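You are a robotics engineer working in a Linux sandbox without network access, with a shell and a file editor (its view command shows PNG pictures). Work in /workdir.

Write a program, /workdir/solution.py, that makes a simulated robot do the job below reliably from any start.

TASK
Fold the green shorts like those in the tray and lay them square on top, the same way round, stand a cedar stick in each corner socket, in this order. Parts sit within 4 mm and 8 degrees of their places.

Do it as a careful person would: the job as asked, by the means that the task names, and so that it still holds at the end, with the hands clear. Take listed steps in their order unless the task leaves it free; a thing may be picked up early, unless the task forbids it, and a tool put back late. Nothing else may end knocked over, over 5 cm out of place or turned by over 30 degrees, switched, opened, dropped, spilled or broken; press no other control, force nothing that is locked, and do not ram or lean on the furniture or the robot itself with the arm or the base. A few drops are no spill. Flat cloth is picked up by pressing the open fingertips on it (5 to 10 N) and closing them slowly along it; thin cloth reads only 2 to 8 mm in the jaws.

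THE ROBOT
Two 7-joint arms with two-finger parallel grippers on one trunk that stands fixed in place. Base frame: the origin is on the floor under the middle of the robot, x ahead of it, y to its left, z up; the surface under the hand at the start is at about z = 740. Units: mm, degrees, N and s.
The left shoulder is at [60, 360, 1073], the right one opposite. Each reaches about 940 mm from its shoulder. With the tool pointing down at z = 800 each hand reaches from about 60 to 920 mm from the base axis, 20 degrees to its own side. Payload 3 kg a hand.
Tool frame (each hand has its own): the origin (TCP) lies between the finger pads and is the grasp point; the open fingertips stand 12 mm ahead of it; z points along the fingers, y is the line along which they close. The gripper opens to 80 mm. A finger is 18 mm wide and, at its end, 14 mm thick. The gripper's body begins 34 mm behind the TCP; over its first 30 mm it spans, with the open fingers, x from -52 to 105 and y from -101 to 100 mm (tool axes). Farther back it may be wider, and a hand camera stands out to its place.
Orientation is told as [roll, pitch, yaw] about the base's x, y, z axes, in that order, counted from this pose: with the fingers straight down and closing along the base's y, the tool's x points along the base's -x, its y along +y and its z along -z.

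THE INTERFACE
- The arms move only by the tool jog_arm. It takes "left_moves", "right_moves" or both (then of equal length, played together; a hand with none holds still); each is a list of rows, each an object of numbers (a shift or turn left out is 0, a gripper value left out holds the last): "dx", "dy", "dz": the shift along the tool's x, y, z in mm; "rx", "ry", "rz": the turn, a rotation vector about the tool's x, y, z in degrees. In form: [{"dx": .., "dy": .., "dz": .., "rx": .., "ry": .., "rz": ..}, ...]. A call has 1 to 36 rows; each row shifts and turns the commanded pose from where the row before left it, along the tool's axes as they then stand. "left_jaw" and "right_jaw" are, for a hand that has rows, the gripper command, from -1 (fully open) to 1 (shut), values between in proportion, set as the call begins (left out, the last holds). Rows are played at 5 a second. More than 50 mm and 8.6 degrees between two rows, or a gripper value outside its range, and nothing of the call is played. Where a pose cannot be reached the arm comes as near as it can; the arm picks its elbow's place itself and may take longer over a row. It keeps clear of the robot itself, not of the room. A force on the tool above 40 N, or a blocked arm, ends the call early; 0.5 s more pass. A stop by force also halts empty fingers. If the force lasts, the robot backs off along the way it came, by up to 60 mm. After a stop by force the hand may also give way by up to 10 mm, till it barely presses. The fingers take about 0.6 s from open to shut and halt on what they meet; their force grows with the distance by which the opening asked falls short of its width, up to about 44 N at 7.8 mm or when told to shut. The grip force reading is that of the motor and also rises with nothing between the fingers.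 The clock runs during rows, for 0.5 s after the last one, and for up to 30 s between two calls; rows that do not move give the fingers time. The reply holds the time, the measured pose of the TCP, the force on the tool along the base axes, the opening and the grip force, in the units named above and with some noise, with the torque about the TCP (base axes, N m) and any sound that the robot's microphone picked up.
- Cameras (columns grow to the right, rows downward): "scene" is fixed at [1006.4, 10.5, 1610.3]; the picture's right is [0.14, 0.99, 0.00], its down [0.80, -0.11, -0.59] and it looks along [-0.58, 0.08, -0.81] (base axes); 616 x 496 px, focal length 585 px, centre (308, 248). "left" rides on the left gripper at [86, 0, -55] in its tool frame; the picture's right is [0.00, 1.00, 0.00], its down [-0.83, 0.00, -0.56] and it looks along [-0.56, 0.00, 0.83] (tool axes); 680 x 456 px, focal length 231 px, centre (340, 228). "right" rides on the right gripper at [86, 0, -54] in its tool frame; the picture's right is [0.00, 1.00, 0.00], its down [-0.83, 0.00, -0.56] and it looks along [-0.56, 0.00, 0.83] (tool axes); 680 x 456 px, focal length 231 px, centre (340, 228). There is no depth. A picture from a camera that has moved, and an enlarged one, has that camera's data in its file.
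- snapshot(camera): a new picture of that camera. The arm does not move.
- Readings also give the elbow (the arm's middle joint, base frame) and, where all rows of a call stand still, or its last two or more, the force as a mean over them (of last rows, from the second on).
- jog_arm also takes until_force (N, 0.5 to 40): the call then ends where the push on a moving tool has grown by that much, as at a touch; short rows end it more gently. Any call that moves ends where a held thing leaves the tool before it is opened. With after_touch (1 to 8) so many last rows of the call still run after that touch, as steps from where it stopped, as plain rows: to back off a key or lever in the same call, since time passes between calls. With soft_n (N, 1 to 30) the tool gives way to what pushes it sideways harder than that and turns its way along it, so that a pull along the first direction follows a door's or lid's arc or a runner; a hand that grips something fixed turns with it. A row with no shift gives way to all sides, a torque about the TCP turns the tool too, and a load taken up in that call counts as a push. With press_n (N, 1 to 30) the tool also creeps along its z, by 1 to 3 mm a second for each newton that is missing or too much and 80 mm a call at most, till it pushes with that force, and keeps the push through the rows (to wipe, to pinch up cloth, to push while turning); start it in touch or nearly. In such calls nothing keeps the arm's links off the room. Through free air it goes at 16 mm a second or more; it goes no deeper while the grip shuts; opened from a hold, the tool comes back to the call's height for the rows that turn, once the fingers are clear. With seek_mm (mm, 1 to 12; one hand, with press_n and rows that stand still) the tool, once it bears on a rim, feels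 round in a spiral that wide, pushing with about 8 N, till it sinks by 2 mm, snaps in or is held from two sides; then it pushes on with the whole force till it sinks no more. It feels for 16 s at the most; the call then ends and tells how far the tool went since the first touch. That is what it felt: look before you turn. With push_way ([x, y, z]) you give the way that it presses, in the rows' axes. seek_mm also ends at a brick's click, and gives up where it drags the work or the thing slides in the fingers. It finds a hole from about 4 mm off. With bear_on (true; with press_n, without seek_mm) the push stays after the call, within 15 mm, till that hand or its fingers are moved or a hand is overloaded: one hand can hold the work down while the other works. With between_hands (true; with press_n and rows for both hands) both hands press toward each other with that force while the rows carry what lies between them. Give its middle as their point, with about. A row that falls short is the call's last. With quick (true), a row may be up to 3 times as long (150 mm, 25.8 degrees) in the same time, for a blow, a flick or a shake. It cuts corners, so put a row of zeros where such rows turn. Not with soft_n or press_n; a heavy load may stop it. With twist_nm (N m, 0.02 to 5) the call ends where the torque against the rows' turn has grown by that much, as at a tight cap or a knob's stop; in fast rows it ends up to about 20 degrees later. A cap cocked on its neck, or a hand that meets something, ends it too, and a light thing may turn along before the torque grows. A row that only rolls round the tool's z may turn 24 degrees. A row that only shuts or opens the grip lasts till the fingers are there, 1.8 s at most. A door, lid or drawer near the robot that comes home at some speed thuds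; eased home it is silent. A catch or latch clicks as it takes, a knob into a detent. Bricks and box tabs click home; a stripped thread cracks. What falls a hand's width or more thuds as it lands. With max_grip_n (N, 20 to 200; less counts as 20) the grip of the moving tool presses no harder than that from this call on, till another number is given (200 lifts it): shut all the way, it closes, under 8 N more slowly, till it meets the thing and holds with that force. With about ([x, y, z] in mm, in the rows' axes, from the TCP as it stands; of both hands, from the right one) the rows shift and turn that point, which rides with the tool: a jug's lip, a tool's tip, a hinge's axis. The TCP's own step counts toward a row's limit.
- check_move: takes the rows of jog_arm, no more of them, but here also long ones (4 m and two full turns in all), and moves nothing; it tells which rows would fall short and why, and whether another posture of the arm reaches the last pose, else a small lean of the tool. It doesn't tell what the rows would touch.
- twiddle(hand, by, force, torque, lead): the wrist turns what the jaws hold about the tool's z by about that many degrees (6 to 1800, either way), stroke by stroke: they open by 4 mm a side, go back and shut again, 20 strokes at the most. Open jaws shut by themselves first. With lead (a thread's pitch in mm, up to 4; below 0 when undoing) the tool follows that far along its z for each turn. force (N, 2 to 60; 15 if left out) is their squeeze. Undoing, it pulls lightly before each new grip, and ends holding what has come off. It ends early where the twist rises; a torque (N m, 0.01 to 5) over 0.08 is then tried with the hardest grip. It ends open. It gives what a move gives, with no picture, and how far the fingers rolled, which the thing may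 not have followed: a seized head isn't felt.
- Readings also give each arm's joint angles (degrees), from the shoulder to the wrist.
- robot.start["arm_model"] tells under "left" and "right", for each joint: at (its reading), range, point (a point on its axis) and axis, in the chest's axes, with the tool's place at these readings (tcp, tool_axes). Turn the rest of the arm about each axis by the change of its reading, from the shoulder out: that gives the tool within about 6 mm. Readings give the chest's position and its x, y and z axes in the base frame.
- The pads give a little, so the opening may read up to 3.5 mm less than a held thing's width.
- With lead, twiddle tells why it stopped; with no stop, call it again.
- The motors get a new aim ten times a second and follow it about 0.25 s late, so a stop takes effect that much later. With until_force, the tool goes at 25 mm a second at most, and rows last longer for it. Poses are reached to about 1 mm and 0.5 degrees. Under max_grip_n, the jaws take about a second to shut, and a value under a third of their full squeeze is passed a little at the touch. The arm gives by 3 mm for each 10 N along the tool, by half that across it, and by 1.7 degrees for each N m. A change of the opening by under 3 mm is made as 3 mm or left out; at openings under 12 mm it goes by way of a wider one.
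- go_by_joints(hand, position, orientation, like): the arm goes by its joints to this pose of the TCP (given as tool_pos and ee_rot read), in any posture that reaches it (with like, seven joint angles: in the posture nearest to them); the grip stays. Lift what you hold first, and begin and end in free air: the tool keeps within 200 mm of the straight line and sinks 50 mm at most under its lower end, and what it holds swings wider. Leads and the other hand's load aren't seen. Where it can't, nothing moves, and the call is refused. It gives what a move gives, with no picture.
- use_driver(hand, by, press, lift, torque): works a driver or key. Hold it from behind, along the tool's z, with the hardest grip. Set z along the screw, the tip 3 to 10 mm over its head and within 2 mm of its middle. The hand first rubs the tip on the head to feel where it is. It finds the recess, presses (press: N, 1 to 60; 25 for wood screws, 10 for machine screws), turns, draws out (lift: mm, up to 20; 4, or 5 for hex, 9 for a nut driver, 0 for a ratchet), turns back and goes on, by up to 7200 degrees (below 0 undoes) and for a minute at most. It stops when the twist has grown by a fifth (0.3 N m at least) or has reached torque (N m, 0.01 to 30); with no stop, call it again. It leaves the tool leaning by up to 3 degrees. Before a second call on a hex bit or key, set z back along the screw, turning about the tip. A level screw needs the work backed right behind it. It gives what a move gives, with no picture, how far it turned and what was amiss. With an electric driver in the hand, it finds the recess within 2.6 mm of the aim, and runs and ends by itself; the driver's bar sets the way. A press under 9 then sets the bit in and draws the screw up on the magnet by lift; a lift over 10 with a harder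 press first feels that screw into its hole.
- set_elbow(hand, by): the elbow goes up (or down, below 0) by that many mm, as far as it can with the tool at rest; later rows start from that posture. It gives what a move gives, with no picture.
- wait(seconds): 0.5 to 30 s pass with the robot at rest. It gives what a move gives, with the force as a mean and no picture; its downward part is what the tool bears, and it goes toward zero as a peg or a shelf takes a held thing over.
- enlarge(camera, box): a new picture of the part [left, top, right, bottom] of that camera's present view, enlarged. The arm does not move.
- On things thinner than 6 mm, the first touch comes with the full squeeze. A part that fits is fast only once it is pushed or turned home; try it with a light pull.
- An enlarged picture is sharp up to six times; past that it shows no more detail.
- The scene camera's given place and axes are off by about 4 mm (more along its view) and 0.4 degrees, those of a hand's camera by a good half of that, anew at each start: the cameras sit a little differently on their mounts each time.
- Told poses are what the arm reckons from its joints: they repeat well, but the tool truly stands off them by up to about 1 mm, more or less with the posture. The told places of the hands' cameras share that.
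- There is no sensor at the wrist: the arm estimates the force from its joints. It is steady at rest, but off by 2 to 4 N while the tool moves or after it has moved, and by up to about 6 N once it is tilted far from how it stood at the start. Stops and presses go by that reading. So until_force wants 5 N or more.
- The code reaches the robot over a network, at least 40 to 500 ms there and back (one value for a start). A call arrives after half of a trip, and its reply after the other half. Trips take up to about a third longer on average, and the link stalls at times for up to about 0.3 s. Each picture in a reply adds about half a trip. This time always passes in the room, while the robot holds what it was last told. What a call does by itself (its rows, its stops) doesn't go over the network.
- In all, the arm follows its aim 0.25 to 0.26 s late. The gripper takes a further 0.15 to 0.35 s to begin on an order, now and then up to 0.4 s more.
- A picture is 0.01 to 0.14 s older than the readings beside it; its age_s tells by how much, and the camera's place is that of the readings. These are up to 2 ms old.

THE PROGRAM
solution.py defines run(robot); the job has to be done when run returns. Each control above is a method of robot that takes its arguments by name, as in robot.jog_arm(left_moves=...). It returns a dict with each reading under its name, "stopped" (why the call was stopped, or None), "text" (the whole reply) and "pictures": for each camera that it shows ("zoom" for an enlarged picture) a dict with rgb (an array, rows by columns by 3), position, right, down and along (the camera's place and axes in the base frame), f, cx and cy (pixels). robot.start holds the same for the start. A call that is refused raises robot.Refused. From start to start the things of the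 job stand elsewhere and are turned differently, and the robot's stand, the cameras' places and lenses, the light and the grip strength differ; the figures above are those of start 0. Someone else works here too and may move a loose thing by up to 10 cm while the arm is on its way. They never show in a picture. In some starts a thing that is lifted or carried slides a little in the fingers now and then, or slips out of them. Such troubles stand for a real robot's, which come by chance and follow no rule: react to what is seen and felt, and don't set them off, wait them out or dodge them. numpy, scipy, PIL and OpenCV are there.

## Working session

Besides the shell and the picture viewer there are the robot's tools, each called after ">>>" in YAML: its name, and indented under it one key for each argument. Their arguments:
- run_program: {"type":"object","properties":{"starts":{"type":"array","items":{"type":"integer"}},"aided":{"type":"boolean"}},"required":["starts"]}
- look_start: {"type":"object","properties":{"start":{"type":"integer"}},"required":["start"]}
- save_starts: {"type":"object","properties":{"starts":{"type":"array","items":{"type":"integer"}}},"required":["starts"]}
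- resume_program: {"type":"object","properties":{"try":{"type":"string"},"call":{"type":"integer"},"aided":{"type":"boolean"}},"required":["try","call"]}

Start 0 reads:
clock: 0.0
left_tool_pos: [452.5, 258.5, 1071.4]
left_ee_rot: [0.0, 0.0, 0.0]
left_contact_force: [0.0, 0.0, 0.0]
left_torque: [0.0, 0.0, 0.0]
left_grip_width: 80.1
left_finger_force: 0.0
left_joint angles: [5.8, -25.1, 8.1, 144.1, 3.9, 60.8, 11.2]
left_elbow: [-0.9, 354.0, 1393.8]
right_tool_pos: [518.8, -216.0, 1083.2]
right_ee_rot: [0.0, 0.0, 0.1]
right_contact_force: [0.0, 0.0, 0.0]
right_torque: [0.0, 0.0, 0.0]
right_grip_width: 80.1
right_finger_force: 0.2
right_joint angles: [10.1, -12.0, 7.0, 130.1, 1.6, 61.8, 16.0]
right_elbow: [73.1, -347.9, 1398.9]
chest position: [-0.0, 0.1, 1073.0]
chest axes: [[1.0, -0.0002, 0.0], [0.0002, 1.0, 0.0], [0.0, 0.0, 1.0]]
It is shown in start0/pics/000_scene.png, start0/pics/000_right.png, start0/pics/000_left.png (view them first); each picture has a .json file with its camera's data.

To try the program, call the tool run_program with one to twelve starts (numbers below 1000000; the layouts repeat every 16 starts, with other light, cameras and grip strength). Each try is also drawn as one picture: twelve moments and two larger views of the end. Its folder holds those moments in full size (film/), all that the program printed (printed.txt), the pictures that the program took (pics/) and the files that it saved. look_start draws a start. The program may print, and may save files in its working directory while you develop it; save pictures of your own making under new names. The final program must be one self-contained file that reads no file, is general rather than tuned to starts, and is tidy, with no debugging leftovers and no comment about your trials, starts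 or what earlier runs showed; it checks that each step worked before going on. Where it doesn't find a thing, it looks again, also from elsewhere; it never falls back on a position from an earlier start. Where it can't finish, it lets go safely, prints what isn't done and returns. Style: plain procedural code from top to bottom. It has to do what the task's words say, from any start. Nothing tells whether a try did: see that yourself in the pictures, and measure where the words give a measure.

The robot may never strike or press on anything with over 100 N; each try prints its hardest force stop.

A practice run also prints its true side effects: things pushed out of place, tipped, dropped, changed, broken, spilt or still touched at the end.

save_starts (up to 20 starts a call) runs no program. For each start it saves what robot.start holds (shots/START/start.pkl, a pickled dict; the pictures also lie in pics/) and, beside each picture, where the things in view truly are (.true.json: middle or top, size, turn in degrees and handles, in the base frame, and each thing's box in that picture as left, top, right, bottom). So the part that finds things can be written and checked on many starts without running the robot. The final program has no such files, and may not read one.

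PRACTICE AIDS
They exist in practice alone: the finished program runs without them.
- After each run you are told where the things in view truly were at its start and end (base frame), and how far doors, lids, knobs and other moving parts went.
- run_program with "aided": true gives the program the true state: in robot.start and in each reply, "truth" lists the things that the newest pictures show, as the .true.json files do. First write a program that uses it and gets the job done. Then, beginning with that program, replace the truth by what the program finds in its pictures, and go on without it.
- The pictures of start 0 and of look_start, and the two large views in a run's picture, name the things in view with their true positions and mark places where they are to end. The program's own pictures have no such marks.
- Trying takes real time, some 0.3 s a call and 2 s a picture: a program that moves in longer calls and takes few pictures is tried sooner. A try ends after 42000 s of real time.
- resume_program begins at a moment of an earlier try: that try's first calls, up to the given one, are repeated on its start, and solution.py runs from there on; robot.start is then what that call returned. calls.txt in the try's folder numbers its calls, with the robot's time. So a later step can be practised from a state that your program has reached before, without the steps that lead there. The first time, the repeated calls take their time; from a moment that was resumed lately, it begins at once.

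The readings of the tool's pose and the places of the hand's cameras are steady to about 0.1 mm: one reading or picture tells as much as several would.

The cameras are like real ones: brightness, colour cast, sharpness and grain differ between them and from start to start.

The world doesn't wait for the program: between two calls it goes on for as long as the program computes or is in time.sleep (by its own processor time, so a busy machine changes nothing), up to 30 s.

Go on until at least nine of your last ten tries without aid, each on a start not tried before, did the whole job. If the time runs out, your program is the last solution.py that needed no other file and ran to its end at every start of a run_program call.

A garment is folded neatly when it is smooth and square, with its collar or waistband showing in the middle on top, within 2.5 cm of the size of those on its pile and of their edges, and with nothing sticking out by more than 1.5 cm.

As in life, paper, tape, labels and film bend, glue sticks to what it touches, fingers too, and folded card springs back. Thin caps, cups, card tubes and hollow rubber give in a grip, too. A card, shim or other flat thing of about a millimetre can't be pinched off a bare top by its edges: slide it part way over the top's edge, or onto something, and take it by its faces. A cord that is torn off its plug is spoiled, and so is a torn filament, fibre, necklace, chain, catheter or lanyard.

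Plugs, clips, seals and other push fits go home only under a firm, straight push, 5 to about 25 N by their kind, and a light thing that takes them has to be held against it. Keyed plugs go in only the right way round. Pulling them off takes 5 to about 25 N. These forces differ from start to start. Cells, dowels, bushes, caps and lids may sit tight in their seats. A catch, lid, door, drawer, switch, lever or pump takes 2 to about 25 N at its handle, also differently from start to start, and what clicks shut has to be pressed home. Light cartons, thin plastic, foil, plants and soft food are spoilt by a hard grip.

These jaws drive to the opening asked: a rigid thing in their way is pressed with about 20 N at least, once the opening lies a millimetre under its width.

```bash
cd /workdir; ls -laR . | head -50; cat start0/pics/*.json; nproc; free -g; python3 -V
```

```text
.:
total 16
drwxr-xr-x  4 agent agent 4096 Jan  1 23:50 .
drwxr-xr-x 22 root  root  4096 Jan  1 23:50 ..
drwxr-xr-x  2 agent agent 4096 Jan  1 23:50 pics
drwxr-xr-x  3 agent agent 4096 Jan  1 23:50 start0

./pics:
total 8
drwxr-xr-x 2 agent agent 4096 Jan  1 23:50 .
drwxr-xr-x 4 agent agent 4096 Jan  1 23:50 ..

./start0:
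total 12
drwxr-xr-x 3 agent agent 4096 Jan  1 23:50 .
drwxr-xr-x 4 agent agent 4096 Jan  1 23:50 ..
drwxr-xr-x 2 agent agent 4096 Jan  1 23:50 pics

./start0/pics:
total 1196
drwxr-xr-x 2 agent agent   4096 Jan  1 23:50 .
drwxr-xr-x 3 agent agent   4096 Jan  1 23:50 ..
-rw-r--r-- 1 agent agent    193 Jan  1  1970 000_left.json
-rw-r--r-- 1 agent agent 404007 Jan  1  1970 000_left.png
-rw-r--r-- 1 agent agent    193 Jan  1  1970 000_right.json
-rw-r--r-- 1 agent agent 339602 Jan  1  1970 000_right.png
-rw-r--r-- 1 agent agent    194 Jan  1  1970 000_scene.json
-rw-r--r-- 1 agent agent 454685 Jan  1  1970 000_scene.png
{"position": [367.9, 259.1, 1125.5], "right": [0.0012, 1.0, 0.0005], "down": [0.8269, -0.0013, 0.5624], "along": [0.5624, -0.0003, -0.8269], "f": 230.7, "cx": 340.0, "cy": 228.0, "age_s": 0.04}{"position": [433.4, -216.7, 1137.8], "right": [-0.0012, 1.0, 0.0004], "down": [0.8267, 0.0008, 0.5625], "along": [0.5625, 0.001, -0.8267], "f": 230.7, "cx": 340.0, "cy": 228.0, "age_s": 0.031}{"position": [1006.4, 10.5, 1610.3], "right": [0.138, 0.9904, 0.0], "down": [0.8028, -0.1118, -0.5857], "along": [-0.5801, 0.0808, -0.8105], "f": 584.7, "cx": 308.0, "cy": 248.0, "age_s": 0.085}2
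               total        used        free      shared  buff/cache   available
Mem:               3           0           3           0           0           3
Swap:              0           0           0
Python 3.13.15
```

View /workdir/start0/pics/000_scene.png

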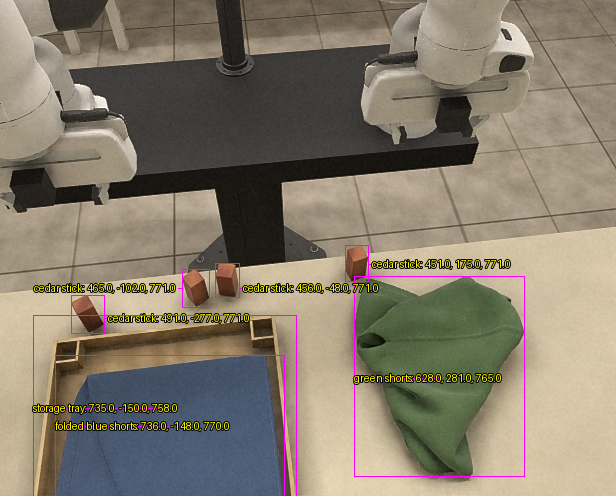

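View /workdir/start0/pics/000_left.png

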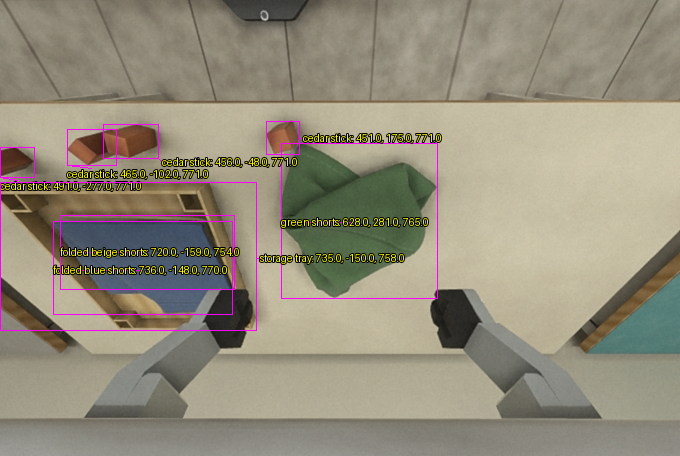

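View /workdir/start0/pics/000_right.png

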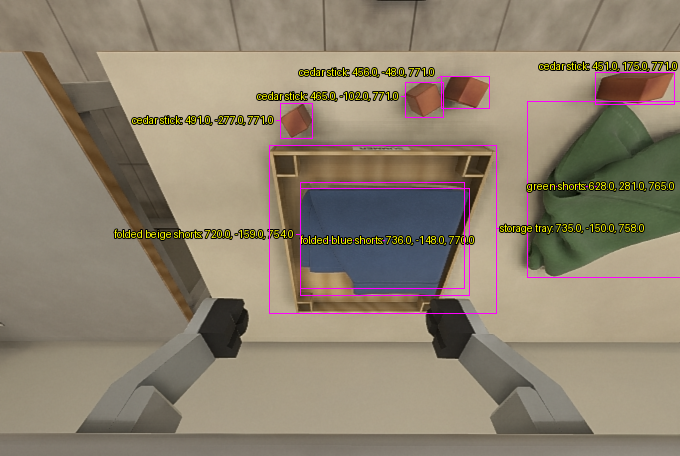

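>>> save_starts:
  starts: [0,1,2,3,4,5,6,7,8,9,10,11,12,13,14,15]

```text
shots/0: start.pkl, pics/000_scene.true.json, pics/000_right.true.json, pics/000_left.true.json
shots/1: start.pkl, pics/000_scene.true.json, pics/000_right.true.json, pics/000_left.true.json
shots/2: start.pkl, pics/000_scene.true.json, pics/000_right.true.json, pics/000_left.true.json
shots/3: start.pkl, pics/000_scene.true.json, pics/000_right.true.json, pics/000_left.true.json
shots/4: start.pkl, pics/000_scene.true.json, pics/000_right.true.json, pics/000_left.true.json
shots/5: start.pkl, pics/000_scene.true.json, pics/000_right.true.json, pics/000_left.true.json
shots/6: start.pkl, pics/000_scene.true.json, pics/000_right.true.json, pics/000_left.true.json
shots/7: start.pkl, pics/000_scene.true.json, pics/000_right.true.json, pics/000_left.true.json
shots/8: start.pkl, pics/000_scene.true.json, pics/000_right.true.json, pics/000_left.true.json
shots/9: start.pkl, pics/000_scene.true.json, pics/000_right.true.json, pics/000_left.true.json
shots/10: start.pkl, pics/000_scene.true.json, pics/000_right.true.json, pics/000_left.true.json
shots/11: start.pkl, pics/000_scene.true.json, pics/000_right.true.json, pics/000_left.true.json
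shots/12: start.pkl, pics/000_scene.true.json, pics/000_right.true.json, pics/000_left.true.json
shots/13: start.pkl, pics/000_scene.true.json, pics/000_right.true.json, pics/000_left.true.json
shots/14: start.pkl, pics/000_scene.true.json, pics/000_right.true.json, pics/000_left.true.json
shots/15: start.pkl, pics/000_scene.true.json, pics/000_right.true.json, pics/000_left.true.json
```

```bash
cd /workdir; ls -R shots/0; for c in scene right left; do cat shots/0/pics/000_$c.true.json; echo; done; python3 -c "
import pickle
d=pickle.load(open('shots/0/start.pkl','rb'))
for k,v in d.items():
    if k=='pictures':
        for c,p in v.items(): print(c,{a:(b if a!='rgb' else b.shape) for a,b in p.items()})
    else: print(k,':',v)
"; pip list 2>/dev/null
```

```text
shots/0:
pics
start.pkl

shots/0/pics:
000_left.json
000_left.png
000_left.true.json
000_right.json
000_right.png
000_right.true.json
000_scene.json
000_scene.png
000_scene.true.json
{"time_s": 0.0, "things": [{"name": "green shorts", "centre": [628.0, 281.0, 765.0], "corners": [[813.0, 278.0, 751.0], [543.0, 430.0, 745.0], [467.0, 193.0, 742.0], [788.0, 203.0, 764.0]], "top_z": 818.0, "own_corners": [[675.0, 215.0, 741.0], [645.0, 353.0, 741.0], [623.0, 319.0, 773.0], [645.0, 284.0, 750.0]], "lies_open": 0.25, "neck": [637.0, 391.0, 751.0], "box": [354, 276, 524, 476]}, {"name": "cedar stick", "centre": [456.0, -48.0, 771.0], "size": [28.0, 28.0, 62.0], "yaw": -107.0, "tilt": 0, "foot_top_z": [740.0, 802.0], "box": [215, 263, 239, 297]}, {"name": "cedar stick", "centre": [465.0, -102.0, 771.0], "size": [28.0, 28.0, 62.0], "yaw": -147.0, "tilt": 0, "foot_top_z": [740.0, 802.0], "box": [182, 269, 209, 307]}, {"name": "cedar stick", "centre": [451.0, 175.0, 771.0], "size": [28.0, 28.0, 62.0], "yaw": 14.0, "tilt":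 0, "foot_top_z": [740.0, 802.0], "box": [345, 245, 368, 281]}, {"name": "cedar stick", "centre": [491.0, -277.0, 771.0], "size": [28.0, 28.0, 62.0], "yaw": 28.0, "tilt": 0, "foot_top_z": [740.0, 802.0], "box": [71, 295, 104, 333]}, {"name": "folded blue shorts", "centre": [736.0, -148.0, 770.0], "size": [317.0, 278.0, 16.0], "yaw": -89.0, "tilt": 0, "foot_top_z": [762.0, 778.0], "box": [55, 355, 284, 496]}, {"name": "folded beige shorts", "centre": [720.0, -159.0, 754.0], "size": [317.0, 278.0, 16.0], "yaw": -91.0, "tilt": 0, "foot_top_z": [743.0, 764.0]}, {"name": "storage tray", "centre": [735.0, -150.0, 758.0], "size": [350.0, 400.0, 36.0], "yaw": -90.0, "tilt": 0, "foot_top_z": [740.0, 776.0], "box": [33, 315, 296, 496]}]}
{"time_s": 0.0, "things": [{"name": "green shorts", "centre": [628.0, 281.0, 765.0], "corners": [[813.0, 278.0, 751.0], [543.0, 430.0, 745.0], [467.0, 193.0, 742.0], [788.0, 203.0, 764.0]], "top_z": 818.0, "own_corners": [[675.0, 215.0, 741.0], [645.0, 353.0, 741.0], [623.0, 319.0, 773.0], [645.0, 284.0, 750.0]], "lies_open": 0.25, "neck": [637.0, 391.0, 751.0], "box": [527, 101, 680, 277]}, {"name": "cedar stick", "centre": [456.0, -48.0, 771.0], "size": [28.0, 28.0, 62.0], "yaw": -107.0, "tilt": 0, "foot_top_z": [740.0, 802.0], "box": [441, 76, 489, 108]}, {"name": "cedar stick", "centre": [465.0, -102.0, 771.0], "size": [28.0, 28.0, 62.0], "yaw": -147.0, "tilt": 0, "foot_top_z": [740.0, 802.0], "box": [405, 82, 443, 117]}, {"name": "cedar stick", "centre": [451.0, 175.0, 771.0], "size": [28.0, 28.0, 62.0], "yaw": 14.0, "tilt": 0, "foot_top_z": [740.0, 802.0], "box": [595, 72, 674, 104]}, {"name": "cedar stick", "centre": [491.0, -277.0, 771.0], "size": [28.0, 28.0, 62.0], "yaw": 28.0, "tilt": 0, "foot_top_z": [740.0, 802.0], "box": [280, 103, 312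, 138]}, {"name": "folded blue shorts", "centre": [736.0, -148.0, 770.0], "size": [317.0, 278.0, 16.0], "yaw": -89.0, "tilt": 0, "foot_top_z": [762.0, 778.0], "box": [300, 188, 469, 295]}, {"name": "folded beige shorts", "centre": [720.0, -159.0, 754.0], "size": [317.0, 278.0, 16.0], "yaw": -91.0, "tilt": 0, "foot_top_z": [743.0, 764.0], "box": [300, 182, 464, 288]}, {"name": "storage tray", "centre": [735.0, -150.0, 758.0], "size": [350.0, 400.0, 36.0], "yaw": -90.0, "tilt": 0, "foot_top_z": [740.0, 776.0], "box": [269, 145, 496, 313]}]}
{"time_s": 0.0, "things": [{"name": "green shorts", "centre": [628.0, 281.0, 765.0], "corners": [[813.0, 278.0, 751.0], [543.0, 430.0, 745.0], [467.0, 193.0, 742.0], [788.0, 203.0, 764.0]], "top_z": 818.0, "own_corners": [[675.0, 215.0, 741.0], [645.0, 353.0, 741.0], [623.0, 319.0, 773.0], [645.0, 284.0, 750.0]], "lies_open": 0.25, "neck": [637.0, 391.0, 751.0], "box": [281, 143, 437, 298]}, {"name": "cedar stick", "centre": [456.0, -48.0, 771.0], "size": [28.0, 28.0, 62.0], "yaw": -107.0, "tilt": 0, "foot_top_z": [740.0, 802.0], "box": [103, 124, 158, 158]}, {"name": "cedar stick", "centre": [465.0, -102.0, 771.0], "size": [28.0, 28.0, 62.0], "yaw": -147.0, "tilt": 0, "foot_top_z": [740.0, 802.0], "box": [67, 129, 116, 165]}, {"name": "cedar stick", "centre": [451.0, 175.0, 771.0], "size": [28.0, 28.0, 62.0], "yaw": 14.0, "tilt": 0, "foot_top_z": [740.0, 802.0], "box": [266, 121, 299, 154]}, {"name": "cedar stick", "centre": [491.0, -277.0, 771.0], "size": [28.0, 28.0, 62.0], "yaw": 28.0, "tilt": 0, "foot_top_z": [740.0, 802.0], "box": [0, 147, 34, 177]}, {"name": "folded blue shorts", "centre": [736.0, -148.0, 770.0], "size": [317.0, 278.0, 16.0], "yaw": -89.0, "tilt": 0, "foot_top_z": [762.0, 778.0], "box": [53, 221, 232, 314]}, {"name":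 "folded beige shorts", "centre": [720.0, -159.0, 754.0], "size": [317.0, 278.0, 16.0], "yaw": -91.0, "tilt": 0, "foot_top_z": [743.0, 764.0], "box": [60, 215, 234, 289]}, {"name": "storage tray", "centre": [735.0, -150.0, 758.0], "size": [350.0, 400.0, 36.0], "yaw": -90.0, "tilt": 0, "foot_top_z": [740.0, 776.0], "box": [0, 182, 256, 330]}]}
stopped : None
text : clock: 0.0
left_tool_pos: [452.5, 258.5, 1071.4]
left_ee_rot: [0.0, 0.0, 0.0]
left_contact_force: [0.0, 0.0, 0.0]
left_torque: [0.0, 0.0, 0.0]
left_grip_width: 80.1
left_finger_force: 0.0
left_joint angles: [5.8, -25.1, 8.1, 144.1, 3.9, 60.8, 11.2]
left_elbow: [-0.9, 354.0, 1393.8]
right_tool_pos: [518.8, -216.0, 1083.2]
right_ee_rot: [0.0, 0.0, 0.1]
right_contact_force: [0.0, 0.0, 0.0]
right_torque: [0.0, 0.0, 0.0]
right_grip_width: 80.1
right_finger_force: 0.2
right_joint angles: [10.1, -12.0, 7.0, 130.1, 1.6, 61.8, 16.0]
right_elbow: [73.1, -347.9, 1398.9]
chest position: [-0.0, 0.1, 1073.0]
chest axes: [[1.0, -0.0002, 0.0], [0.0002, 1.0, 0.0], [0.0, 0.0, 1.0]]
clock : 0.0
left_tool_pos : [452.5, 258.5, 1071.4]
left_ee_rot : [0.0, 0.0, 0.0]
left_contact_force : [0.0, 0.0, 0.0]
left_torque : [0.0, 0.0, 0.0]
left_grip_width : 80.1
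left_finger_force : 0.0
left_joint angles : [5.8, -25.1, 8.1, 144.1, 3.9, 60.8, 11.2]
left_elbow : [-0.9, 354.0, 1393.8]
right_tool_pos : [518.8, -216.0, 1083.2]
right_ee_rot : [0.0, 0.0, 0.1]
right_contact_force : [0.0, 0.0, 0.0]
right_torque : [0.0, 0.0, 0.0]
right_grip_width : 80.1
right_finger_force : 0.2
right_joint angles : [10.1, -12.0, 7.0, 130.1, 1.6, 61.8, 16.0]
right_elbow : [73.1, -347.9, 1398.9]
chest position : [-0.0, 0.1, 1073.0]
chest axes : [[1.0, -0.0002, 0.0], [0.0002, 1.0, 0.0], [0.0, 0.0, 1.0]]
scene {'position': array([1006.4,   10.5, 1610.3]), 'right': array([0.138 , 0.9904, 0.    ]), 'down': array([ 0.8028, -0.1118, -0.5857]), 'along': array([-0.5801,  0.0808, -0.8105]), 'f': 584.7, 'cx': 308.0, 'cy': 248.0, 'age_s': 0.085, 'rgb': (496, 616, 3)}
right {'position': array([ 433.4, -216.7, 1137.8]), 'right': array([-1.2e-03,  1.0e+00,  4.0e-04]), 'down': array([8.267e-01, 8.000e-04, 5.625e-01]), 'along': array([ 0.5625,  0.001 , -0.8267]), 'f': 230.7, 'cx': 340.0, 'cy': 228.0, 'age_s': 0.031, 'rgb': (456, 680, 3)}
left {'position': array([ 367.9,  259.1, 1125.5]), 'right': array([1.2e-03, 1.0e+00, 5.0e-04]), 'down': array([ 0.8269, -0.0013,  0.5624]), 'along': array([ 5.624e-01, -3.000e-04, -8.269e-01]), 'f': 230.7, 'cx': 340.0, 'cy': 228.0, 'age_s': 0.04, 'rgb': (456, 680, 3)}
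arm_model : {'left': {'at': [5.82, -25.06, 8.11, 144.09, 3.92, 60.82, 11.23], 'range': [[-164.0, 164.0], [-99.0, 99.0], [-164.0, 164.0], [6.0, 174.0], [-164.0, 164.0], [-33.0, 179.0], [-209.0, 119.0]], 'point': [[60.0, 360.0, 0.0], [60.0, 360.0, 0.0], [-73.2, 373.6, 286.3], [-0.7, 354.5, 320.8], [366.3, 275.7, 205.4], [366.3, 275.7, 205.4], [452.6, 258.5, 98.4]], 'axis': [[0.0, 0.0, -1.0], [0.1015, 0.9948, 0.0], [0.4214, -0.043, -0.9059], [0.2275, 0.9719, 0.0597], [-0.8562, 0.1704, 0.4878], [0.1953, 0.9808, 0.0], [0.0002, -0.0001, 1.0]], 'slides': [False, False, False, False, False, False, False], 'tcp': [452.6, 258.5, -1.6], 'tool_axes': [[-1.0, 0.0006, 0.0002], [0.0006, 1.0, 0.0001], [-0.0002, 0.0001, -1.0]]}, 'right': {'at': [10.12, -11.95, 6.96, 130.08, 1.64, 61.79, 16.05], 'range': [[-164.0, 164.0], [-99.0, 99.0], [-164.0, 164.0], [6.0, 174.0], [-164.0, 164.0], [-33.0, 179.0], [-209.0, 119.0]], 'point': [[60.0, -360.0, 0.0], [60.0, -360.0, 0.0], [-4.4, -371.5, 309.1], [72.7, -347.6, 326.1], [434.5, -240.4, 217.3], [434.5, -240.4, 217.3], [519.1, -215.9, 110.3]], 'axis': [[0.0, 0.0, 1.0], [-0.1756, 0.9845, 0.0], [-0.2039, -0.0364, 0.9783], [-0.291, 0.9564, -0.0251], [0.8465, 0.2451, -0.4727], [-0.2781, 0.9605, 0.0001], [0.0, 0.0001, -1.0]], 'slides': [False, False, False, False, False, False, False], 'tcp': [519.1, -215.9, 10.3], 'tool_axes': [[-1.0, -0.0017, 0.0], [-0.0018, 1.0, 0.0001], [0.0, 0.0001, -1.0]]}}
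```

```bash
cd /workdir; mkdir -p tmp; cat > tmp/mont.py <<'E'
import pickle,numpy as np,cv2,sys
for name,rng in (('a',range(0,8)),('b',range(8,16))):
    ims=[]
    for s in rng:
        d=pickle.load(open(f'shots/{s}/start.pkl','rb'))
        im=d['pictures']['scene']['rgb'].copy()
        im=cv2.resize(im,(480,386))
        cv2.putText(im,str(s),(5,25),0,1,(255,255,0),2)
        ims.append(im)
    m=np.vstack([np.hstack(ims[:4]),np.hstack(ims[4:])])
    cv2.imwrite(f'tmp/m_{name}.png',m[...,::-1])
E
python3 tmp/mont.py
```

```text
(no output)
```

View /workdir/tmp/m_a.png

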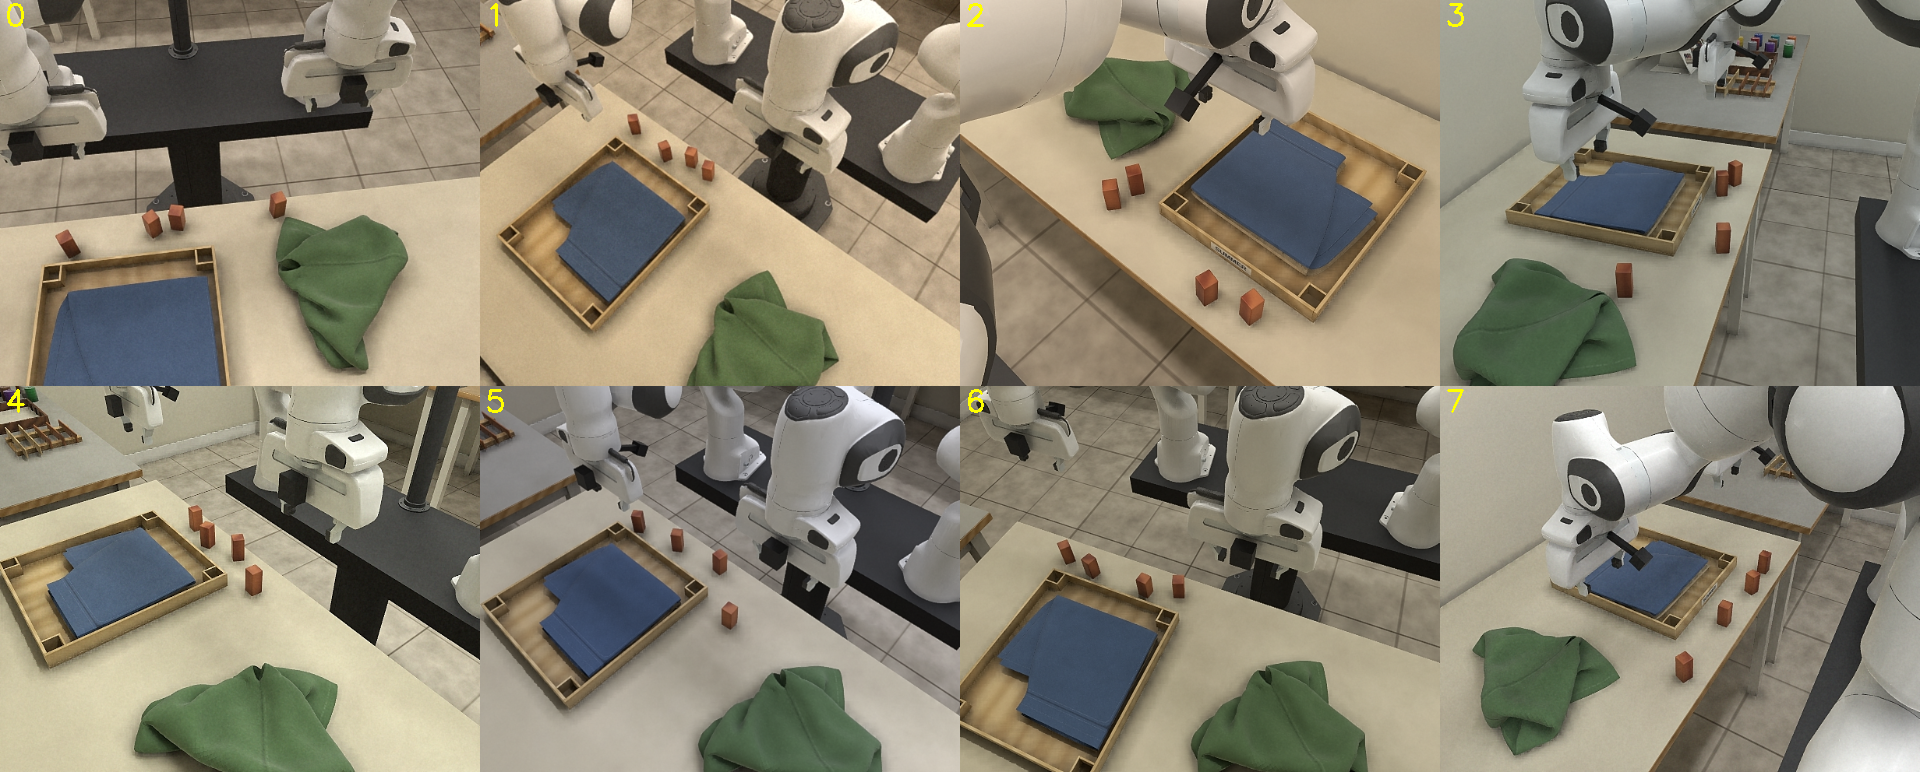

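View /workdir/tmp/m_b.png

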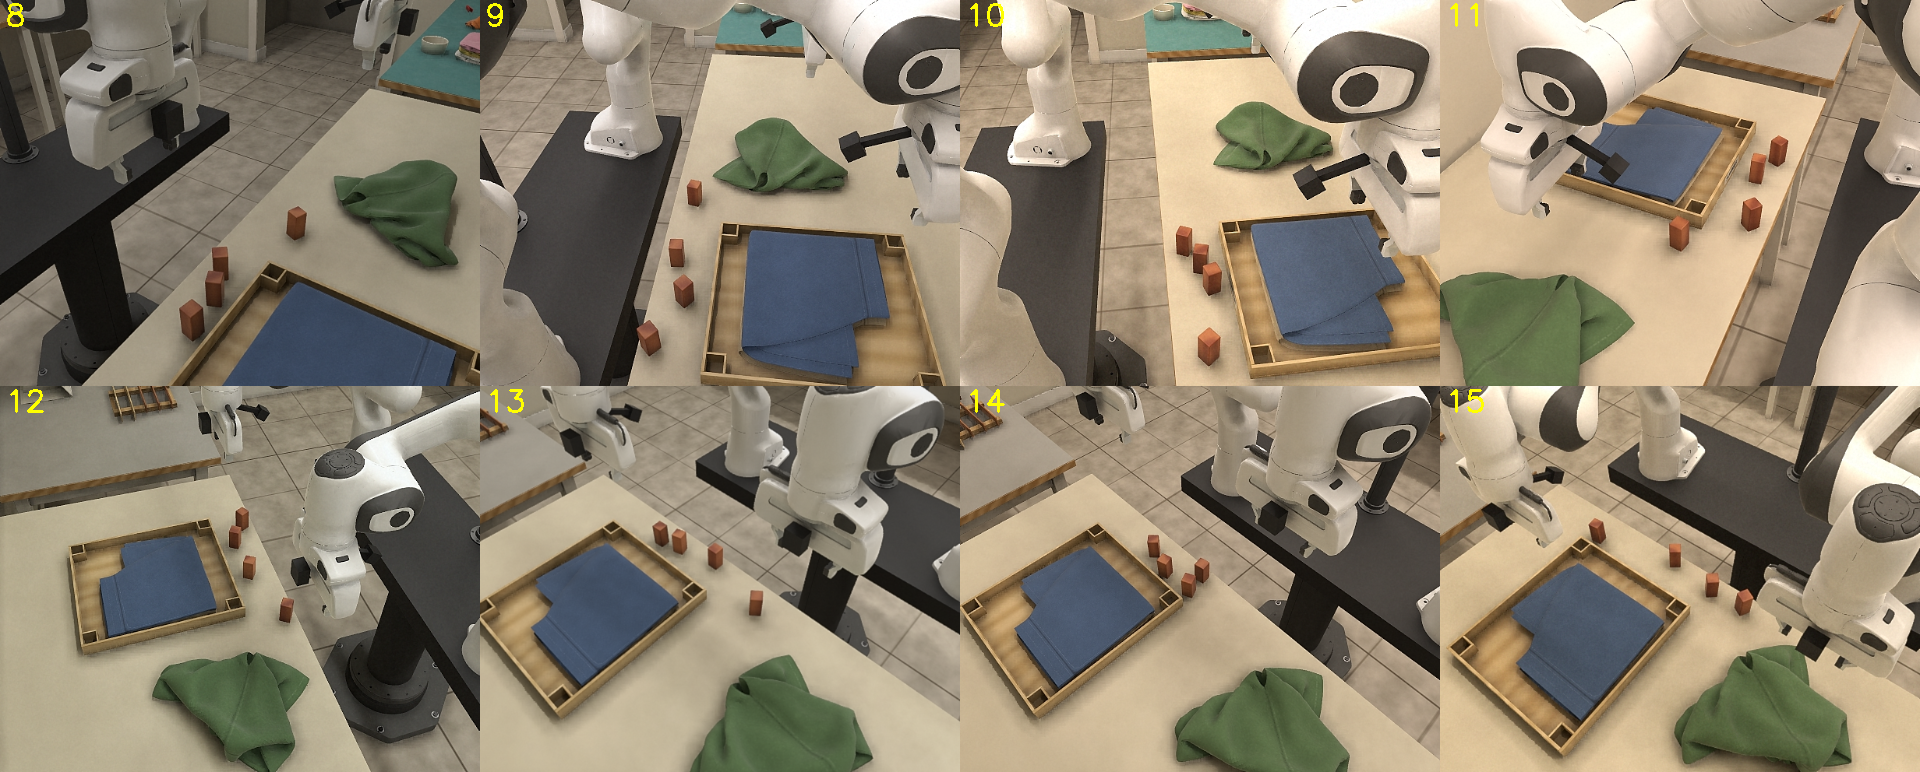

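```bash
cd /workdir; cat > tmp/tr.py <<'E'
import json,pickle
for s in range(16):
    d=pickle.load(open(f'shots/{s}/start.pkl','rb'))
    th={}
    for c in ('scene','left','right'):
        for t in json.load(open(f'shots/{s}/pics/000_{c}.true.json'))['things']:
            th[(t['name'],tuple(t['centre']))]=t
    print('---',s,d['left_tool_pos'],d['right_tool_pos'],'scene',d['pictures']['scene']['position'],d['pictures']['scene']['f'],d['pictures']['left']['f'])
    for t in th.values():
        if 'stick' in t['name']: print('  stick',t['centre'],t['size'],t['yaw'],t['tilt'])
        elif 'own_corners' in t: print('  ',t['name'],t['centre'],'top',t['top_z'],'open',t['lies_open'])
        else: print('  ',t['name'],t['centre'],t.get('size'),t.get('yaw'),t.get('foot_top_z'))
E
python3 tmp/tr.py
```

```text
--- 0 [452.5, 258.5, 1071.4] [518.8, -216.0, 1083.2] scene [1006.4   10.5 1610.3] 584.7 230.7
   green shorts [628.0, 281.0, 765.0] top 818.0 open 0.25
  stick [456.0, -48.0, 771.0] [28.0, 28.0, 62.0] -107.0 0
  stick [465.0, -102.0, 771.0] [28.0, 28.0, 62.0] -147.0 0
  stick [451.0, 175.0, 771.0] [28.0, 28.0, 62.0] 14.0 0
  stick [491.0, -277.0, 771.0] [28.0, 28.0, 62.0] 28.0 0
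   folded blue shorts [736.0, -148.0, 770.0] [317.0, 278.0, 16.0] -89.0 [762.0, 778.0]
   folded beige shorts [720.0, -159.0, 754.0] [317.0, 278.0, 16.0] -91.0 [743.0, 764.0]
   storage tray [735.0, -150.0, 758.0] [350.0, 400.0, 36.0] -90.0 [740.0, 776.0]
--- 1 [497.6, 167.0, 1092.6] [623.9, -295.4, 995.8] scene [ 883.3  342.1 1667.5] 503.1 230.7
   green shorts [729.0, 333.0, 765.0] top 818.0 open 0.25
  stick [458.0, -45.0, 771.0] [28.0, 28.0, 62.0] -158.0 0
  stick [485.0, -179.0, 771.0] [28.0, 28.0, 62.0] -23.0 0
  stick [454.0, -109.0, 771.0] [28.0, 28.0, 62.0] 21.0 0
  stick [472.0, -314.0, 771.0] [28.0, 28.0, 62.0] 139.0 0
   folded blue shorts [736.0, -148.0, 770.0] [317.0, 278.0, 16.0] -89.0 [762.0, 778.0]
   folded beige shorts [720.0, -159.0, 754.0] [317.0, 278.0, 16.0] -91.0 [743.0, 764.0]
   storage tray [735.0, -150.0, 758.0] [350.0, 400.0, 36.0] -90.0 [740.0, 776.0]
--- 2 [542.3, 186.6, 999.8] [542.7, -230.8, 1095.0] scene [ 136.4 -533.4 1535.1] 658.7 230.7
   green shorts [731.0, 193.0, 765.0] top 818.0 open 0.25
  stick [549.0, 1.0, 771.0] [28.0, 28.0, 62.0] 148.0 0
  stick [494.0, 10.0, 771.0] [28.0, 28.0, 62.0] -130.0 0
  stick [478.0, -338.0, 771.0] [28.0, 28.0, 62.0] -103.0 0
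  stick [458.0, -260.0, 771.0] [28.0, 28.0, 62.0] 73.0 0
   folded blue shorts [736.0, -248.0, 770.0] [317.0, 278.0, 16.0] -89.0 [762.0, 778.0]
   folded beige shorts [720.0, -259.0, 754.0] [317.0, 278.0, 16.0] -91.0 [743.0, 764.0]
   storage tray [735.0, -250.0, 758.0] [350.0, 400.0, 36.0] -90.0 [740.0, 776.0]
--- 3 [614.7, 43.0, 1041.4] [521.3, -395.7, 1018.9] scene [ 296.6  595.9 1354.2] 598.8 230.7
   green shorts [689.0, 146.0, 765.0] top 818.0 open 0.25
  stick [588.0, 4.0, 771.0] [28.0, 28.0, 62.0] 108.0 0
  stick [444.0, -179.0, 771.0] [28.0, 28.0, 62.0] -70.0 0
  stick [477.0, -462.0, 771.0] [28.0, 28.0, 62.0] 144.0 0
  stick [498.0, -401.0, 771.0] [28.0, 28.0, 62.0] -67.0 0
   folded blue shorts [736.0, -298.0, 770.0] [317.0, 278.0, 16.0] -89.0 [762.0, 778.0]
   folded beige shorts [720.0, -309.0, 754.0] [317.0, 278.0, 16.0] -91.0 [743.0, 764.0]
   storage tray [735.0, -300.0, 758.0] [350.0, 400.0, 36.0] -90.0 [740.0, 776.0]
--- 4 [499.5, 214.0, 1036.3] [529.3, -300.3, 1021.4] scene [ 913.   596.7 1371.4] 555.6 230.7
   green shorts [672.0, 314.0, 765.0] top 818.0 open 0.25
  stick [413.0, -273.0, 771.0] [28.0, 28.0, 62.0] 174.0 0
  stick [450.0, 24.0, 771.0] [28.0, 28.0, 62.0] -94.0 0
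  stick [431.0, -187.0, 771.0] [28.0, 28.0, 62.0] -157.0 0
  stick [403.0, -97.0, 771.0] [28.0, 28.0, 62.0] 63.0 0
   folded blue shorts [686.0, -198.0, 770.0] [317.0, 278.0, 16.0] -89.0 [762.0, 778.0]
   folded beige shorts [670.0, -209.0, 754.0] [317.0, 278.0, 16.0] -91.0 [743.0, 764.0]
   storage tray [685.0, -200.0, 758.0] [350.0, 400.0, 36.0] -90.0 [740.0, 776.0]
--- 5 [517.4, 192.6, 1036.0] [577.4, -216.6, 1001.6] scene [ 926.1  419.2 1530.9] 526.1 230.7
   green shorts [621.0, 341.0, 765.0] top 818.0 open 0.25
  stick [404.0, -62.0, 771.0] [28.0, 28.0, 62.0] -96.0 0
  stick [423.0, -200.0, 771.0] [28.0, 28.0, 62.0] 123.0 0
  stick [511.0, 68.0, 771.0] [28.0, 28.0, 62.0] 6.0 0
  stick [446.0, -334.0, 771.0] [28.0, 28.0, 62.0] 35.0 0
   folded blue shorts [686.0, -198.0, 770.0] [317.0, 278.0, 16.0] -89.0 [762.0, 778.0]
   folded beige shorts [670.0, -209.0, 754.0] [317.0, 278.0, 16.0] -91.0 [743.0, 764.0]
   storage tray [685.0, -200.0, 758.0] [350.0, 400.0, 36.0] -90.0 [740.0, 776.0]
--- 6 [619.5, 29.3, 1072.8] [498.4, -475.5, 1043.0] scene [1038.1  124.5 1586.2] 528.7 230.7
   green shorts [744.0, 178.0, 765.0] top 818.0 open 0.25
  stick [514.0, -158.0, 771.0] [28.0, 28.0, 62.0] -68.0 0
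  stick [526.0, -476.0, 771.0] [28.0, 28.0, 62.0] -129.0 0
  stick [543.0, -237.0, 771.0] [28.0, 28.0, 62.0] 85.0 0
  stick [542.0, -392.0, 771.0] [28.0, 28.0, 62.0] 163.0 0
   folded blue shorts [786.0, -298.0, 770.0] [317.0, 278.0, 16.0] -89.0 [762.0, 778.0]
   folded beige shorts [770.0, -309.0, 754.0] [317.0, 278.0, 16.0] -91.0 [743.0, 764.0]
   storage tray [785.0, -300.0, 758.0] [350.0, 400.0, 36.0] -90.0 [740.0, 776.0]
--- 7 [551.8, 219.4, 1006.9] [504.2, -207.8, 1044.9] scene [ 115.1  673.2 1469.1] 537.1 230.7
   green shorts [683.0, 333.0, 765.0] top 818.0 open 0.25
  stick [413.0, 158.0, 771.0] [28.0, 28.0, 62.0] 158.0 0
  stick [412.0, -39.0, 771.0] [28.0, 28.0, 62.0] -1.0 0
  stick [402.0, -188.0, 771.0] [28.0, 28.0, 62.0] -20.0 0
  stick [409.0, -292.0, 771.0] [28.0, 28.0, 62.0] 178.0 0
   folded blue shorts [686.0, -98.0, 770.0] [317.0, 278.0, 16.0] -89.0 [762.0, 778.0]
   folded beige shorts [670.0, -109.0, 754.0] [317.0, 278.0, 16.0] -91.0 [743.0, 764.0]
   storage tray [685.0, -100.0, 758.0] [350.0, 400.0, 36.0] -90.0 [740.0, 776.0]
--- 8 [638.5, 261.8, 1086.0] [486.3, -198.1, 1059.8] scene [ 866.7 -576.7 1382. ] 597.3 230.7
   green shorts [745.0, 306.0, 765.0] top 818.0 open 0.25
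  stick [513.0, -78.0, 771.0] [28.0, 28.0, 62.0] 128.0 0
  stick [545.0, -208.0, 771.0] [28.0, 28.0, 62.0] 169.0 0
  stick [580.0, 100.0, 771.0] [28.0, 28.0, 62.0] -113.0 0
  stick [539.0, -133.0, 771.0] [28.0, 28.0, 62.0] 112.0 0
   folded blue shorts [786.0, -198.0, 770.0] [317.0, 278.0, 16.0] -89.0 [762.0, 778.0]
   folded beige shorts [770.0, -209.0, 754.0] [317.0, 278.0, 16.0] -91.0 [743.0, 764.0]
   storage tray [785.0, -200.0, 758.0] [350.0, 400.0, 36.0] -90.0 [740.0, 776.0]
--- 9 [503.7, 243.6, 1062.4] [615.1, -186.0, 1087.4] scene [ 399.6 -631.2 1473.6] 548.2 230.7
   green shorts [463.0, 287.0, 765.0] top 818.0 open 0.25
  stick [282.0, -164.0, 771.0] [28.0, 28.0, 62.0] -129.0 0
  stick [252.0, -71.0, 771.0] [28.0, 28.0, 62.0] -87.0 0
  stick [262.0, 116.0, 771.0] [28.0, 28.0, 62.0] -14.0 0
  stick [236.0, -267.0, 771.0] [28.0, 28.0, 62.0] 46.0 0
   folded blue shorts [536.0, -148.0, 770.0] [317.0, 278.0, 16.0] -89.0 [762.0, 778.0]
   folded beige shorts [520.0, -159.0, 754.0] [317.0, 278.0, 16.0] -91.0 [743.0, 764.0]
   storage tray [535.0, -150.0, 758.0] [350.0, 400.0, 36.0] -90.0 [740.0, 776.0]
--- 10 [534.8, 217.5, 1087.6] [566.9, -361.3, 1081.2] scene [ 303.4 -745.3 1469.7] 586.5 230.7
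   green shorts [623.0, 313.0, 765.0] top 818.0 open 0.25
  stick [354.0, -73.0, 771.0] [28.0, 28.0, 62.0] 155.0 0
  stick [398.0, -181.0, 771.0] [28.0, 28.0, 62.0] 17.0 0
  stick [371.0, -325.0, 771.0] [28.0, 28.0, 62.0] 37.0 0
  stick [383.0, -127.0, 771.0] [28.0, 28.0, 62.0] -107.0 0
   folded blue shorts [636.0, -198.0, 770.0] [317.0, 278.0, 16.0] -89.0 [762.0, 778.0]
   folded beige shorts [620.0, -209.0, 754.0] [317.0, 278.0, 16.0] -91.0 [743.0, 764.0]
   storage tray [635.0, -200.0, 758.0] [350.0, 400.0, 36.0] -90.0 [740.0, 776.0]
--- 11 [508.6, 266.4, 1009.2] [507.5, -227.8, 1044.5] scene [ 135.6  697.  1502. ] 681.4 230.7
   green shorts [556.0, 377.0, 765.0] top 818.0 open 0.25
  stick [308.0, -240.0, 771.0] [28.0, 28.0, 62.0] 68.0 0
  stick [409.0, 78.0, 771.0] [28.0, 28.0, 62.0] -10.0 0
  stick [332.0, -163.0, 771.0] [28.0, 28.0, 62.0] -84.0 0
  stick [301.0, -25.0, 771.0] [28.0, 28.0, 62.0] 142.0 0
   folded blue shorts [586.0, -148.0, 770.0] [317.0, 278.0, 16.0] -89.0 [762.0, 778.0]
   folded beige shorts [570.0, -159.0, 754.0] [317.0, 278.0, 16.0] -91.0 [743.0, 764.0]
   storage tray [585.0, -150.0, 758.0] [350.0, 400.0, 36.0] -90.0 [740.0, 776.0]
--- 12 [516.3, 290.7, 1060.5] [566.1, -174.0, 1084.9] scene [ 839.9  857.6 1793.9] 681.4 230.7
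   green shorts [681.0, 309.0, 765.0] top 818.0 open 0.25
  stick [536.0, -179.0, 771.0] [28.0, 28.0, 62.0] -34.0 0
  stick [495.0, -247.0, 771.0] [28.0, 28.0, 62.0] 117.0 0
  stick [534.0, -57.0, 771.0] [28.0, 28.0, 62.0] 56.0 0
  stick [490.0, 107.0, 771.0] [28.0, 28.0, 62.0] 56.0 0
   folded blue shorts [786.0, -98.0, 770.0] [317.0, 278.0, 16.0] -89.0 [762.0, 778.0]
   folded beige shorts [770.0, -109.0, 754.0] [317.0, 278.0, 16.0] -91.0 [743.0, 764.0]
   storage tray [785.0, -100.0, 758.0] [350.0, 400.0, 36.0] -90.0 [740.0, 776.0]
--- 13 [518.6, 138.8, 1042.4] [608.3, -282.0, 1055.8] scene [ 942.7  347.2 1522.5] 525.9 230.7
   green shorts [679.0, 252.0, 765.0] top 818.0 open 0.25
  stick [443.0, -135.0, 771.0] [28.0, 28.0, 62.0] -89.0 0
  stick [484.0, 31.0, 771.0] [28.0, 28.0, 62.0] -141.0 0
  stick [469.0, -237.0, 771.0] [28.0, 28.0, 62.0] 16.0 0
  stick [483.0, -293.0, 771.0] [28.0, 28.0, 62.0] -176.0 0
   folded blue shorts [736.0, -248.0, 770.0] [317.0, 278.0, 16.0] -89.0 [762.0, 778.0]
   folded beige shorts [720.0, -259.0, 754.0] [317.0, 278.0, 16.0] -91.0 [743.0, 764.0]
   storage tray [735.0, -250.0, 758.0] [350.0, 400.0, 36.0] -90.0 [740.0, 776.0]
--- 14 [407.1, 55.0, 1088.1] [440.9, -376.9, 1095.2] scene [ 816.2  284.9 1574.6] 515.5 230.7
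   green shorts [569.0, 223.0, 765.0] top 818.0 open 0.25
  stick [447.0, -145.0, 771.0] [28.0, 28.0, 62.0] 115.0 0
  stick [392.0, -155.0, 771.0] [28.0, 28.0, 62.0] 10.0 0
  stick [451.0, -231.0, 771.0] [28.0, 28.0, 62.0] -74.0 0
  stick [428.0, -301.0, 771.0] [28.0, 28.0, 62.0] -135.0 0
   folded blue shorts [686.0, -298.0, 770.0] [317.0, 278.0, 16.0] -89.0 [762.0, 778.0]
   folded beige shorts [670.0, -309.0, 754.0] [317.0, 278.0, 16.0] -91.0 [743.0, 764.0]
   storage tray [685.0, -300.0, 758.0] [350.0, 400.0, 36.0] -90.0 [740.0, 776.0]
--- 15 [502.1, 297.9, 1014.6] [603.1, -243.2, 1000.3] scene [ 860.7  310.7 1583.8] 539.6 230.7
   green shorts [537.0, 290.0, 765.0] top 818.0 open 0.25
  stick [353.0, 115.0, 771.0] [28.0, 28.0, 62.0] -119.0 0
  stick [356.0, 29.0, 771.0] [28.0, 28.0, 62.0] 131.0 0
  stick [338.0, -95.0, 771.0] [28.0, 28.0, 62.0] 128.0 0
  stick [396.0, -305.0, 771.0] [28.0, 28.0, 62.0] 8.0 0
   folded blue shorts [636.0, -148.0, 770.0] [317.0, 278.0, 16.0] -89.0 [762.0, 778.0]
   folded beige shorts [620.0, -159.0, 754.0] [317.0, 278.0, 16.0] -91.0 [743.0, 764.0]
   storage tray [635.0, -150.0, 758.0] [350.0, 400.0, 36.0] -90.0 [740.0, 776.0]
```

>>> look_start:
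  start: 9

```text
clock: 0.0
left_tool_pos: [503.7, 243.6, 1062.4]
left_ee_rot: [0.0, 0.0, -0.1]
left_contact_force: [0.0, 0.0, 0.0]
left_torque: [0.0, 0.0, 0.0]
left_grip_width: 80.0
left_finger_force: 0.0
left_joint angles: [6.0, -14.8, 8.3, 136.0, 2.4, 58.6, 12.7]
left_elbow: [57.1, 348.3, 1399.2]
right_tool_pos: [615.1, -186.0, 1087.4]
right_ee_rot: [0.0, -0.1, -0.1]
right_contact_force: [0.0, 0.0, 0.0]
right_torque: [0.0, 0.0, 0.0]
right_grip_width: 80.0
right_finger_force: 0.0
right_joint angles: [12.5, 5.1, 5.1, 109.7, -0.5, 65.1, 17.9]
right_elbow: [166.1, -329.0, 1380.1]
chest position: [0.1, -0.1, 1073.1]
chest axes: [[1.0, -0.0002, 0.0], [0.0002, 1.0, 0.0], [0.0, 0.0, 1.0]]
pictures: runs/002_start9/pics/000_scene.png, runs/002_start9/pics/000_right.png, runs/002_start9/pics/000_left.png
```

```bash
cd /workdir; cat > tmp/tr2.py <<'E'
import json,pickle,numpy as np
for s in range(16):
    for c in ('scene','left','right'):
        ts=[t for t in json.load(open(f'shots/{s}/pics/000_{c}.true.json'))['things'] if 'own_corners' in t]
        if ts: break
    t=ts[0]
    c=np.array(t['centre']); oc=np.array(t['own_corners'])-c; n=np.array(t['neck'])-c
    a=np.degrees(np.arctan2(n[1],n[0]))
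    R=np.array([[np.cos(np.radians(a)),np.sin(np.radians(a)),0],[-np.sin(np.radians(a)),np.cos(np.radians(a)),0],[0,0,1]])
    print(s,c,round(a),(oc@R.T).round().tolist(),(R@n).round())
E
python3 tmp/tr2.py; python3 -c "import scipy,cv2,numpy,PIL;print(scipy.__version__,cv2.__version__,numpy.__version__)"; python3 -c "import mujoco" ; python3 -c "import matplotlib"; which gcc g++ cc clang; python3 -c "import numba"
```

```text
0 [628. 281. 765.] 85 [[-62.0, -52.0, -24.0], [73.0, -11.0, -24.0], [37.0, 8.0, 8.0], [4.0, -17.0, -15.0]] [110.   0. -14.]
1 [729. 333. 765.] 87 [[-61.0, -53.0, -24.0], [74.0, -11.0, -24.0], [38.0, 8.0, 8.0], [5.0, -18.0, -15.0]] [110.  -0. -14.]
2 [731. 193. 765.] 86 [[-62.0, -53.0, -24.0], [74.0, -10.0, -24.0], [38.0, 7.0, 8.0], [5.0, -18.0, -15.0]] [110.   0. -14.]
3 [689. 146. 765.] 55 [[-61.0, -53.0, -24.0], [73.0, -11.0, -24.0], [38.0, 7.0, 8.0], [5.0, -17.0, -15.0]] [110.  -0. -14.]
4 [672. 314. 765.] 56 [[-62.0, -53.0, -24.0], [73.0, -10.0, -24.0], [37.0, 8.0, 8.0], [4.0, -17.0, -15.0]] [110.  -0. -14.]
5 [621. 341. 765.] 63 [[-61.0, -53.0, -24.0], [73.0, -10.0, -24.0], [38.0, 7.0, 8.0], [6.0, -17.0, -15.0]] [110.  -0. -14.]
6 [744. 178. 765.] 46 [[-61.0, -53.0, -24.0], [73.0, -11.0, -24.0], [38.0, 8.0, 8.0], [5.0, -17.0, -15.0]] [110.  -0. -14.]
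7 [683. 333. 765.] 89 [[-61.0, -54.0, -24.0], [73.0, -10.0, -24.0], [38.0, 7.0, 8.0], [5.0, -18.0, -15.0]] [111.   0. -14.]
8 [745. 306. 765.] 45 [[-62.0, -53.0, -24.0], [73.0, -11.0, -24.0], [37.0, 8.0, 8.0], [4.0, -17.0, -15.0]] [110.   0. -14.]
9 [463. 287. 765.] 78 [[-62.0, -53.0, -24.0], [73.0, -11.0, -24.0], [37.0, 8.0, 8.0], [5.0, -17.0, -15.0]] [110.   0. -14.]
10 [623. 313. 765.] 84 [[-62.0, -53.0, -24.0], [72.0, -11.0, -24.0], [37.0, 8.0, 8.0], [5.0, -18.0, -15.0]] [111.  -0. -14.]
11 [556. 377. 765.] 92 [[-61.0, -53.0, -24.0], [73.0, -11.0, -24.0], [37.0, 8.0, 8.0], [5.0, -17.0, -15.0]] [110.   0. -14.]
12 [681. 309. 765.] 63 [[-62.0, -52.0, -24.0], [73.0, -10.0, -24.0], [38.0, 7.0, 8.0], [6.0, -17.0, -15.0]] [110.  -0. -14.]
13 [679. 252. 765.] 87 [[-61.0, -53.0, -24.0], [74.0, -10.0, -24.0], [38.0, 8.0, 8.0], [5.0, -18.0, -15.0]] [110.  -0. -14.]
14 [569. 223. 765.] 58 [[-62.0, -54.0, -24.0], [73.0, -11.0, -24.0], [38.0, 7.0, 8.0], [5.0, -17.0, -15.0]] [110.   0. -14.]
15 [537. 290. 765.] 63 [[-62.0, -52.0, -24.0], [73.0, -10.0, -24.0], [38.0, 7.0, 8.0], [6.0, -17.0, -15.0]] [110.  -0. -14.]
1.16.1 4.12.0 2.3.5Traceback (most recent call last):
  File "<string>", line 1, in <module>
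    import matplotlib
ModuleNotFoundError: No module named 'matplotlib'
which: no gcc in (/usr/local/sbin:/usr/local/bin:/usr/sbin:/usr/bin:/sbin:/bin)
which: no g++ in (/usr/local/sbin:/usr/local/bin:/usr/sbin:/usr/bin:/sbin:/bin)
which: no cc in (/usr/local/sbin:/usr/local/bin:/usr/sbin:/usr/bin:/sbin:/bin)
which: no clang in (/usr/local/sbin:/usr/local/bin:/usr/sbin:/usr/bin:/sbin:/bin)
Traceback (most recent call last):
  File "<string>", line 1, in <module>
    import numba
ModuleNotFoundError: No module named 'numba'
```

```bash
cd /workdir; python3 -c "import mujoco; print(mujoco.__version__)"; python3 -m pip list 2>/dev/null | head -40; ls runs runs/*
```

```text
3.10.0
runs:
002_start9

runs/002_start9:
pics
```

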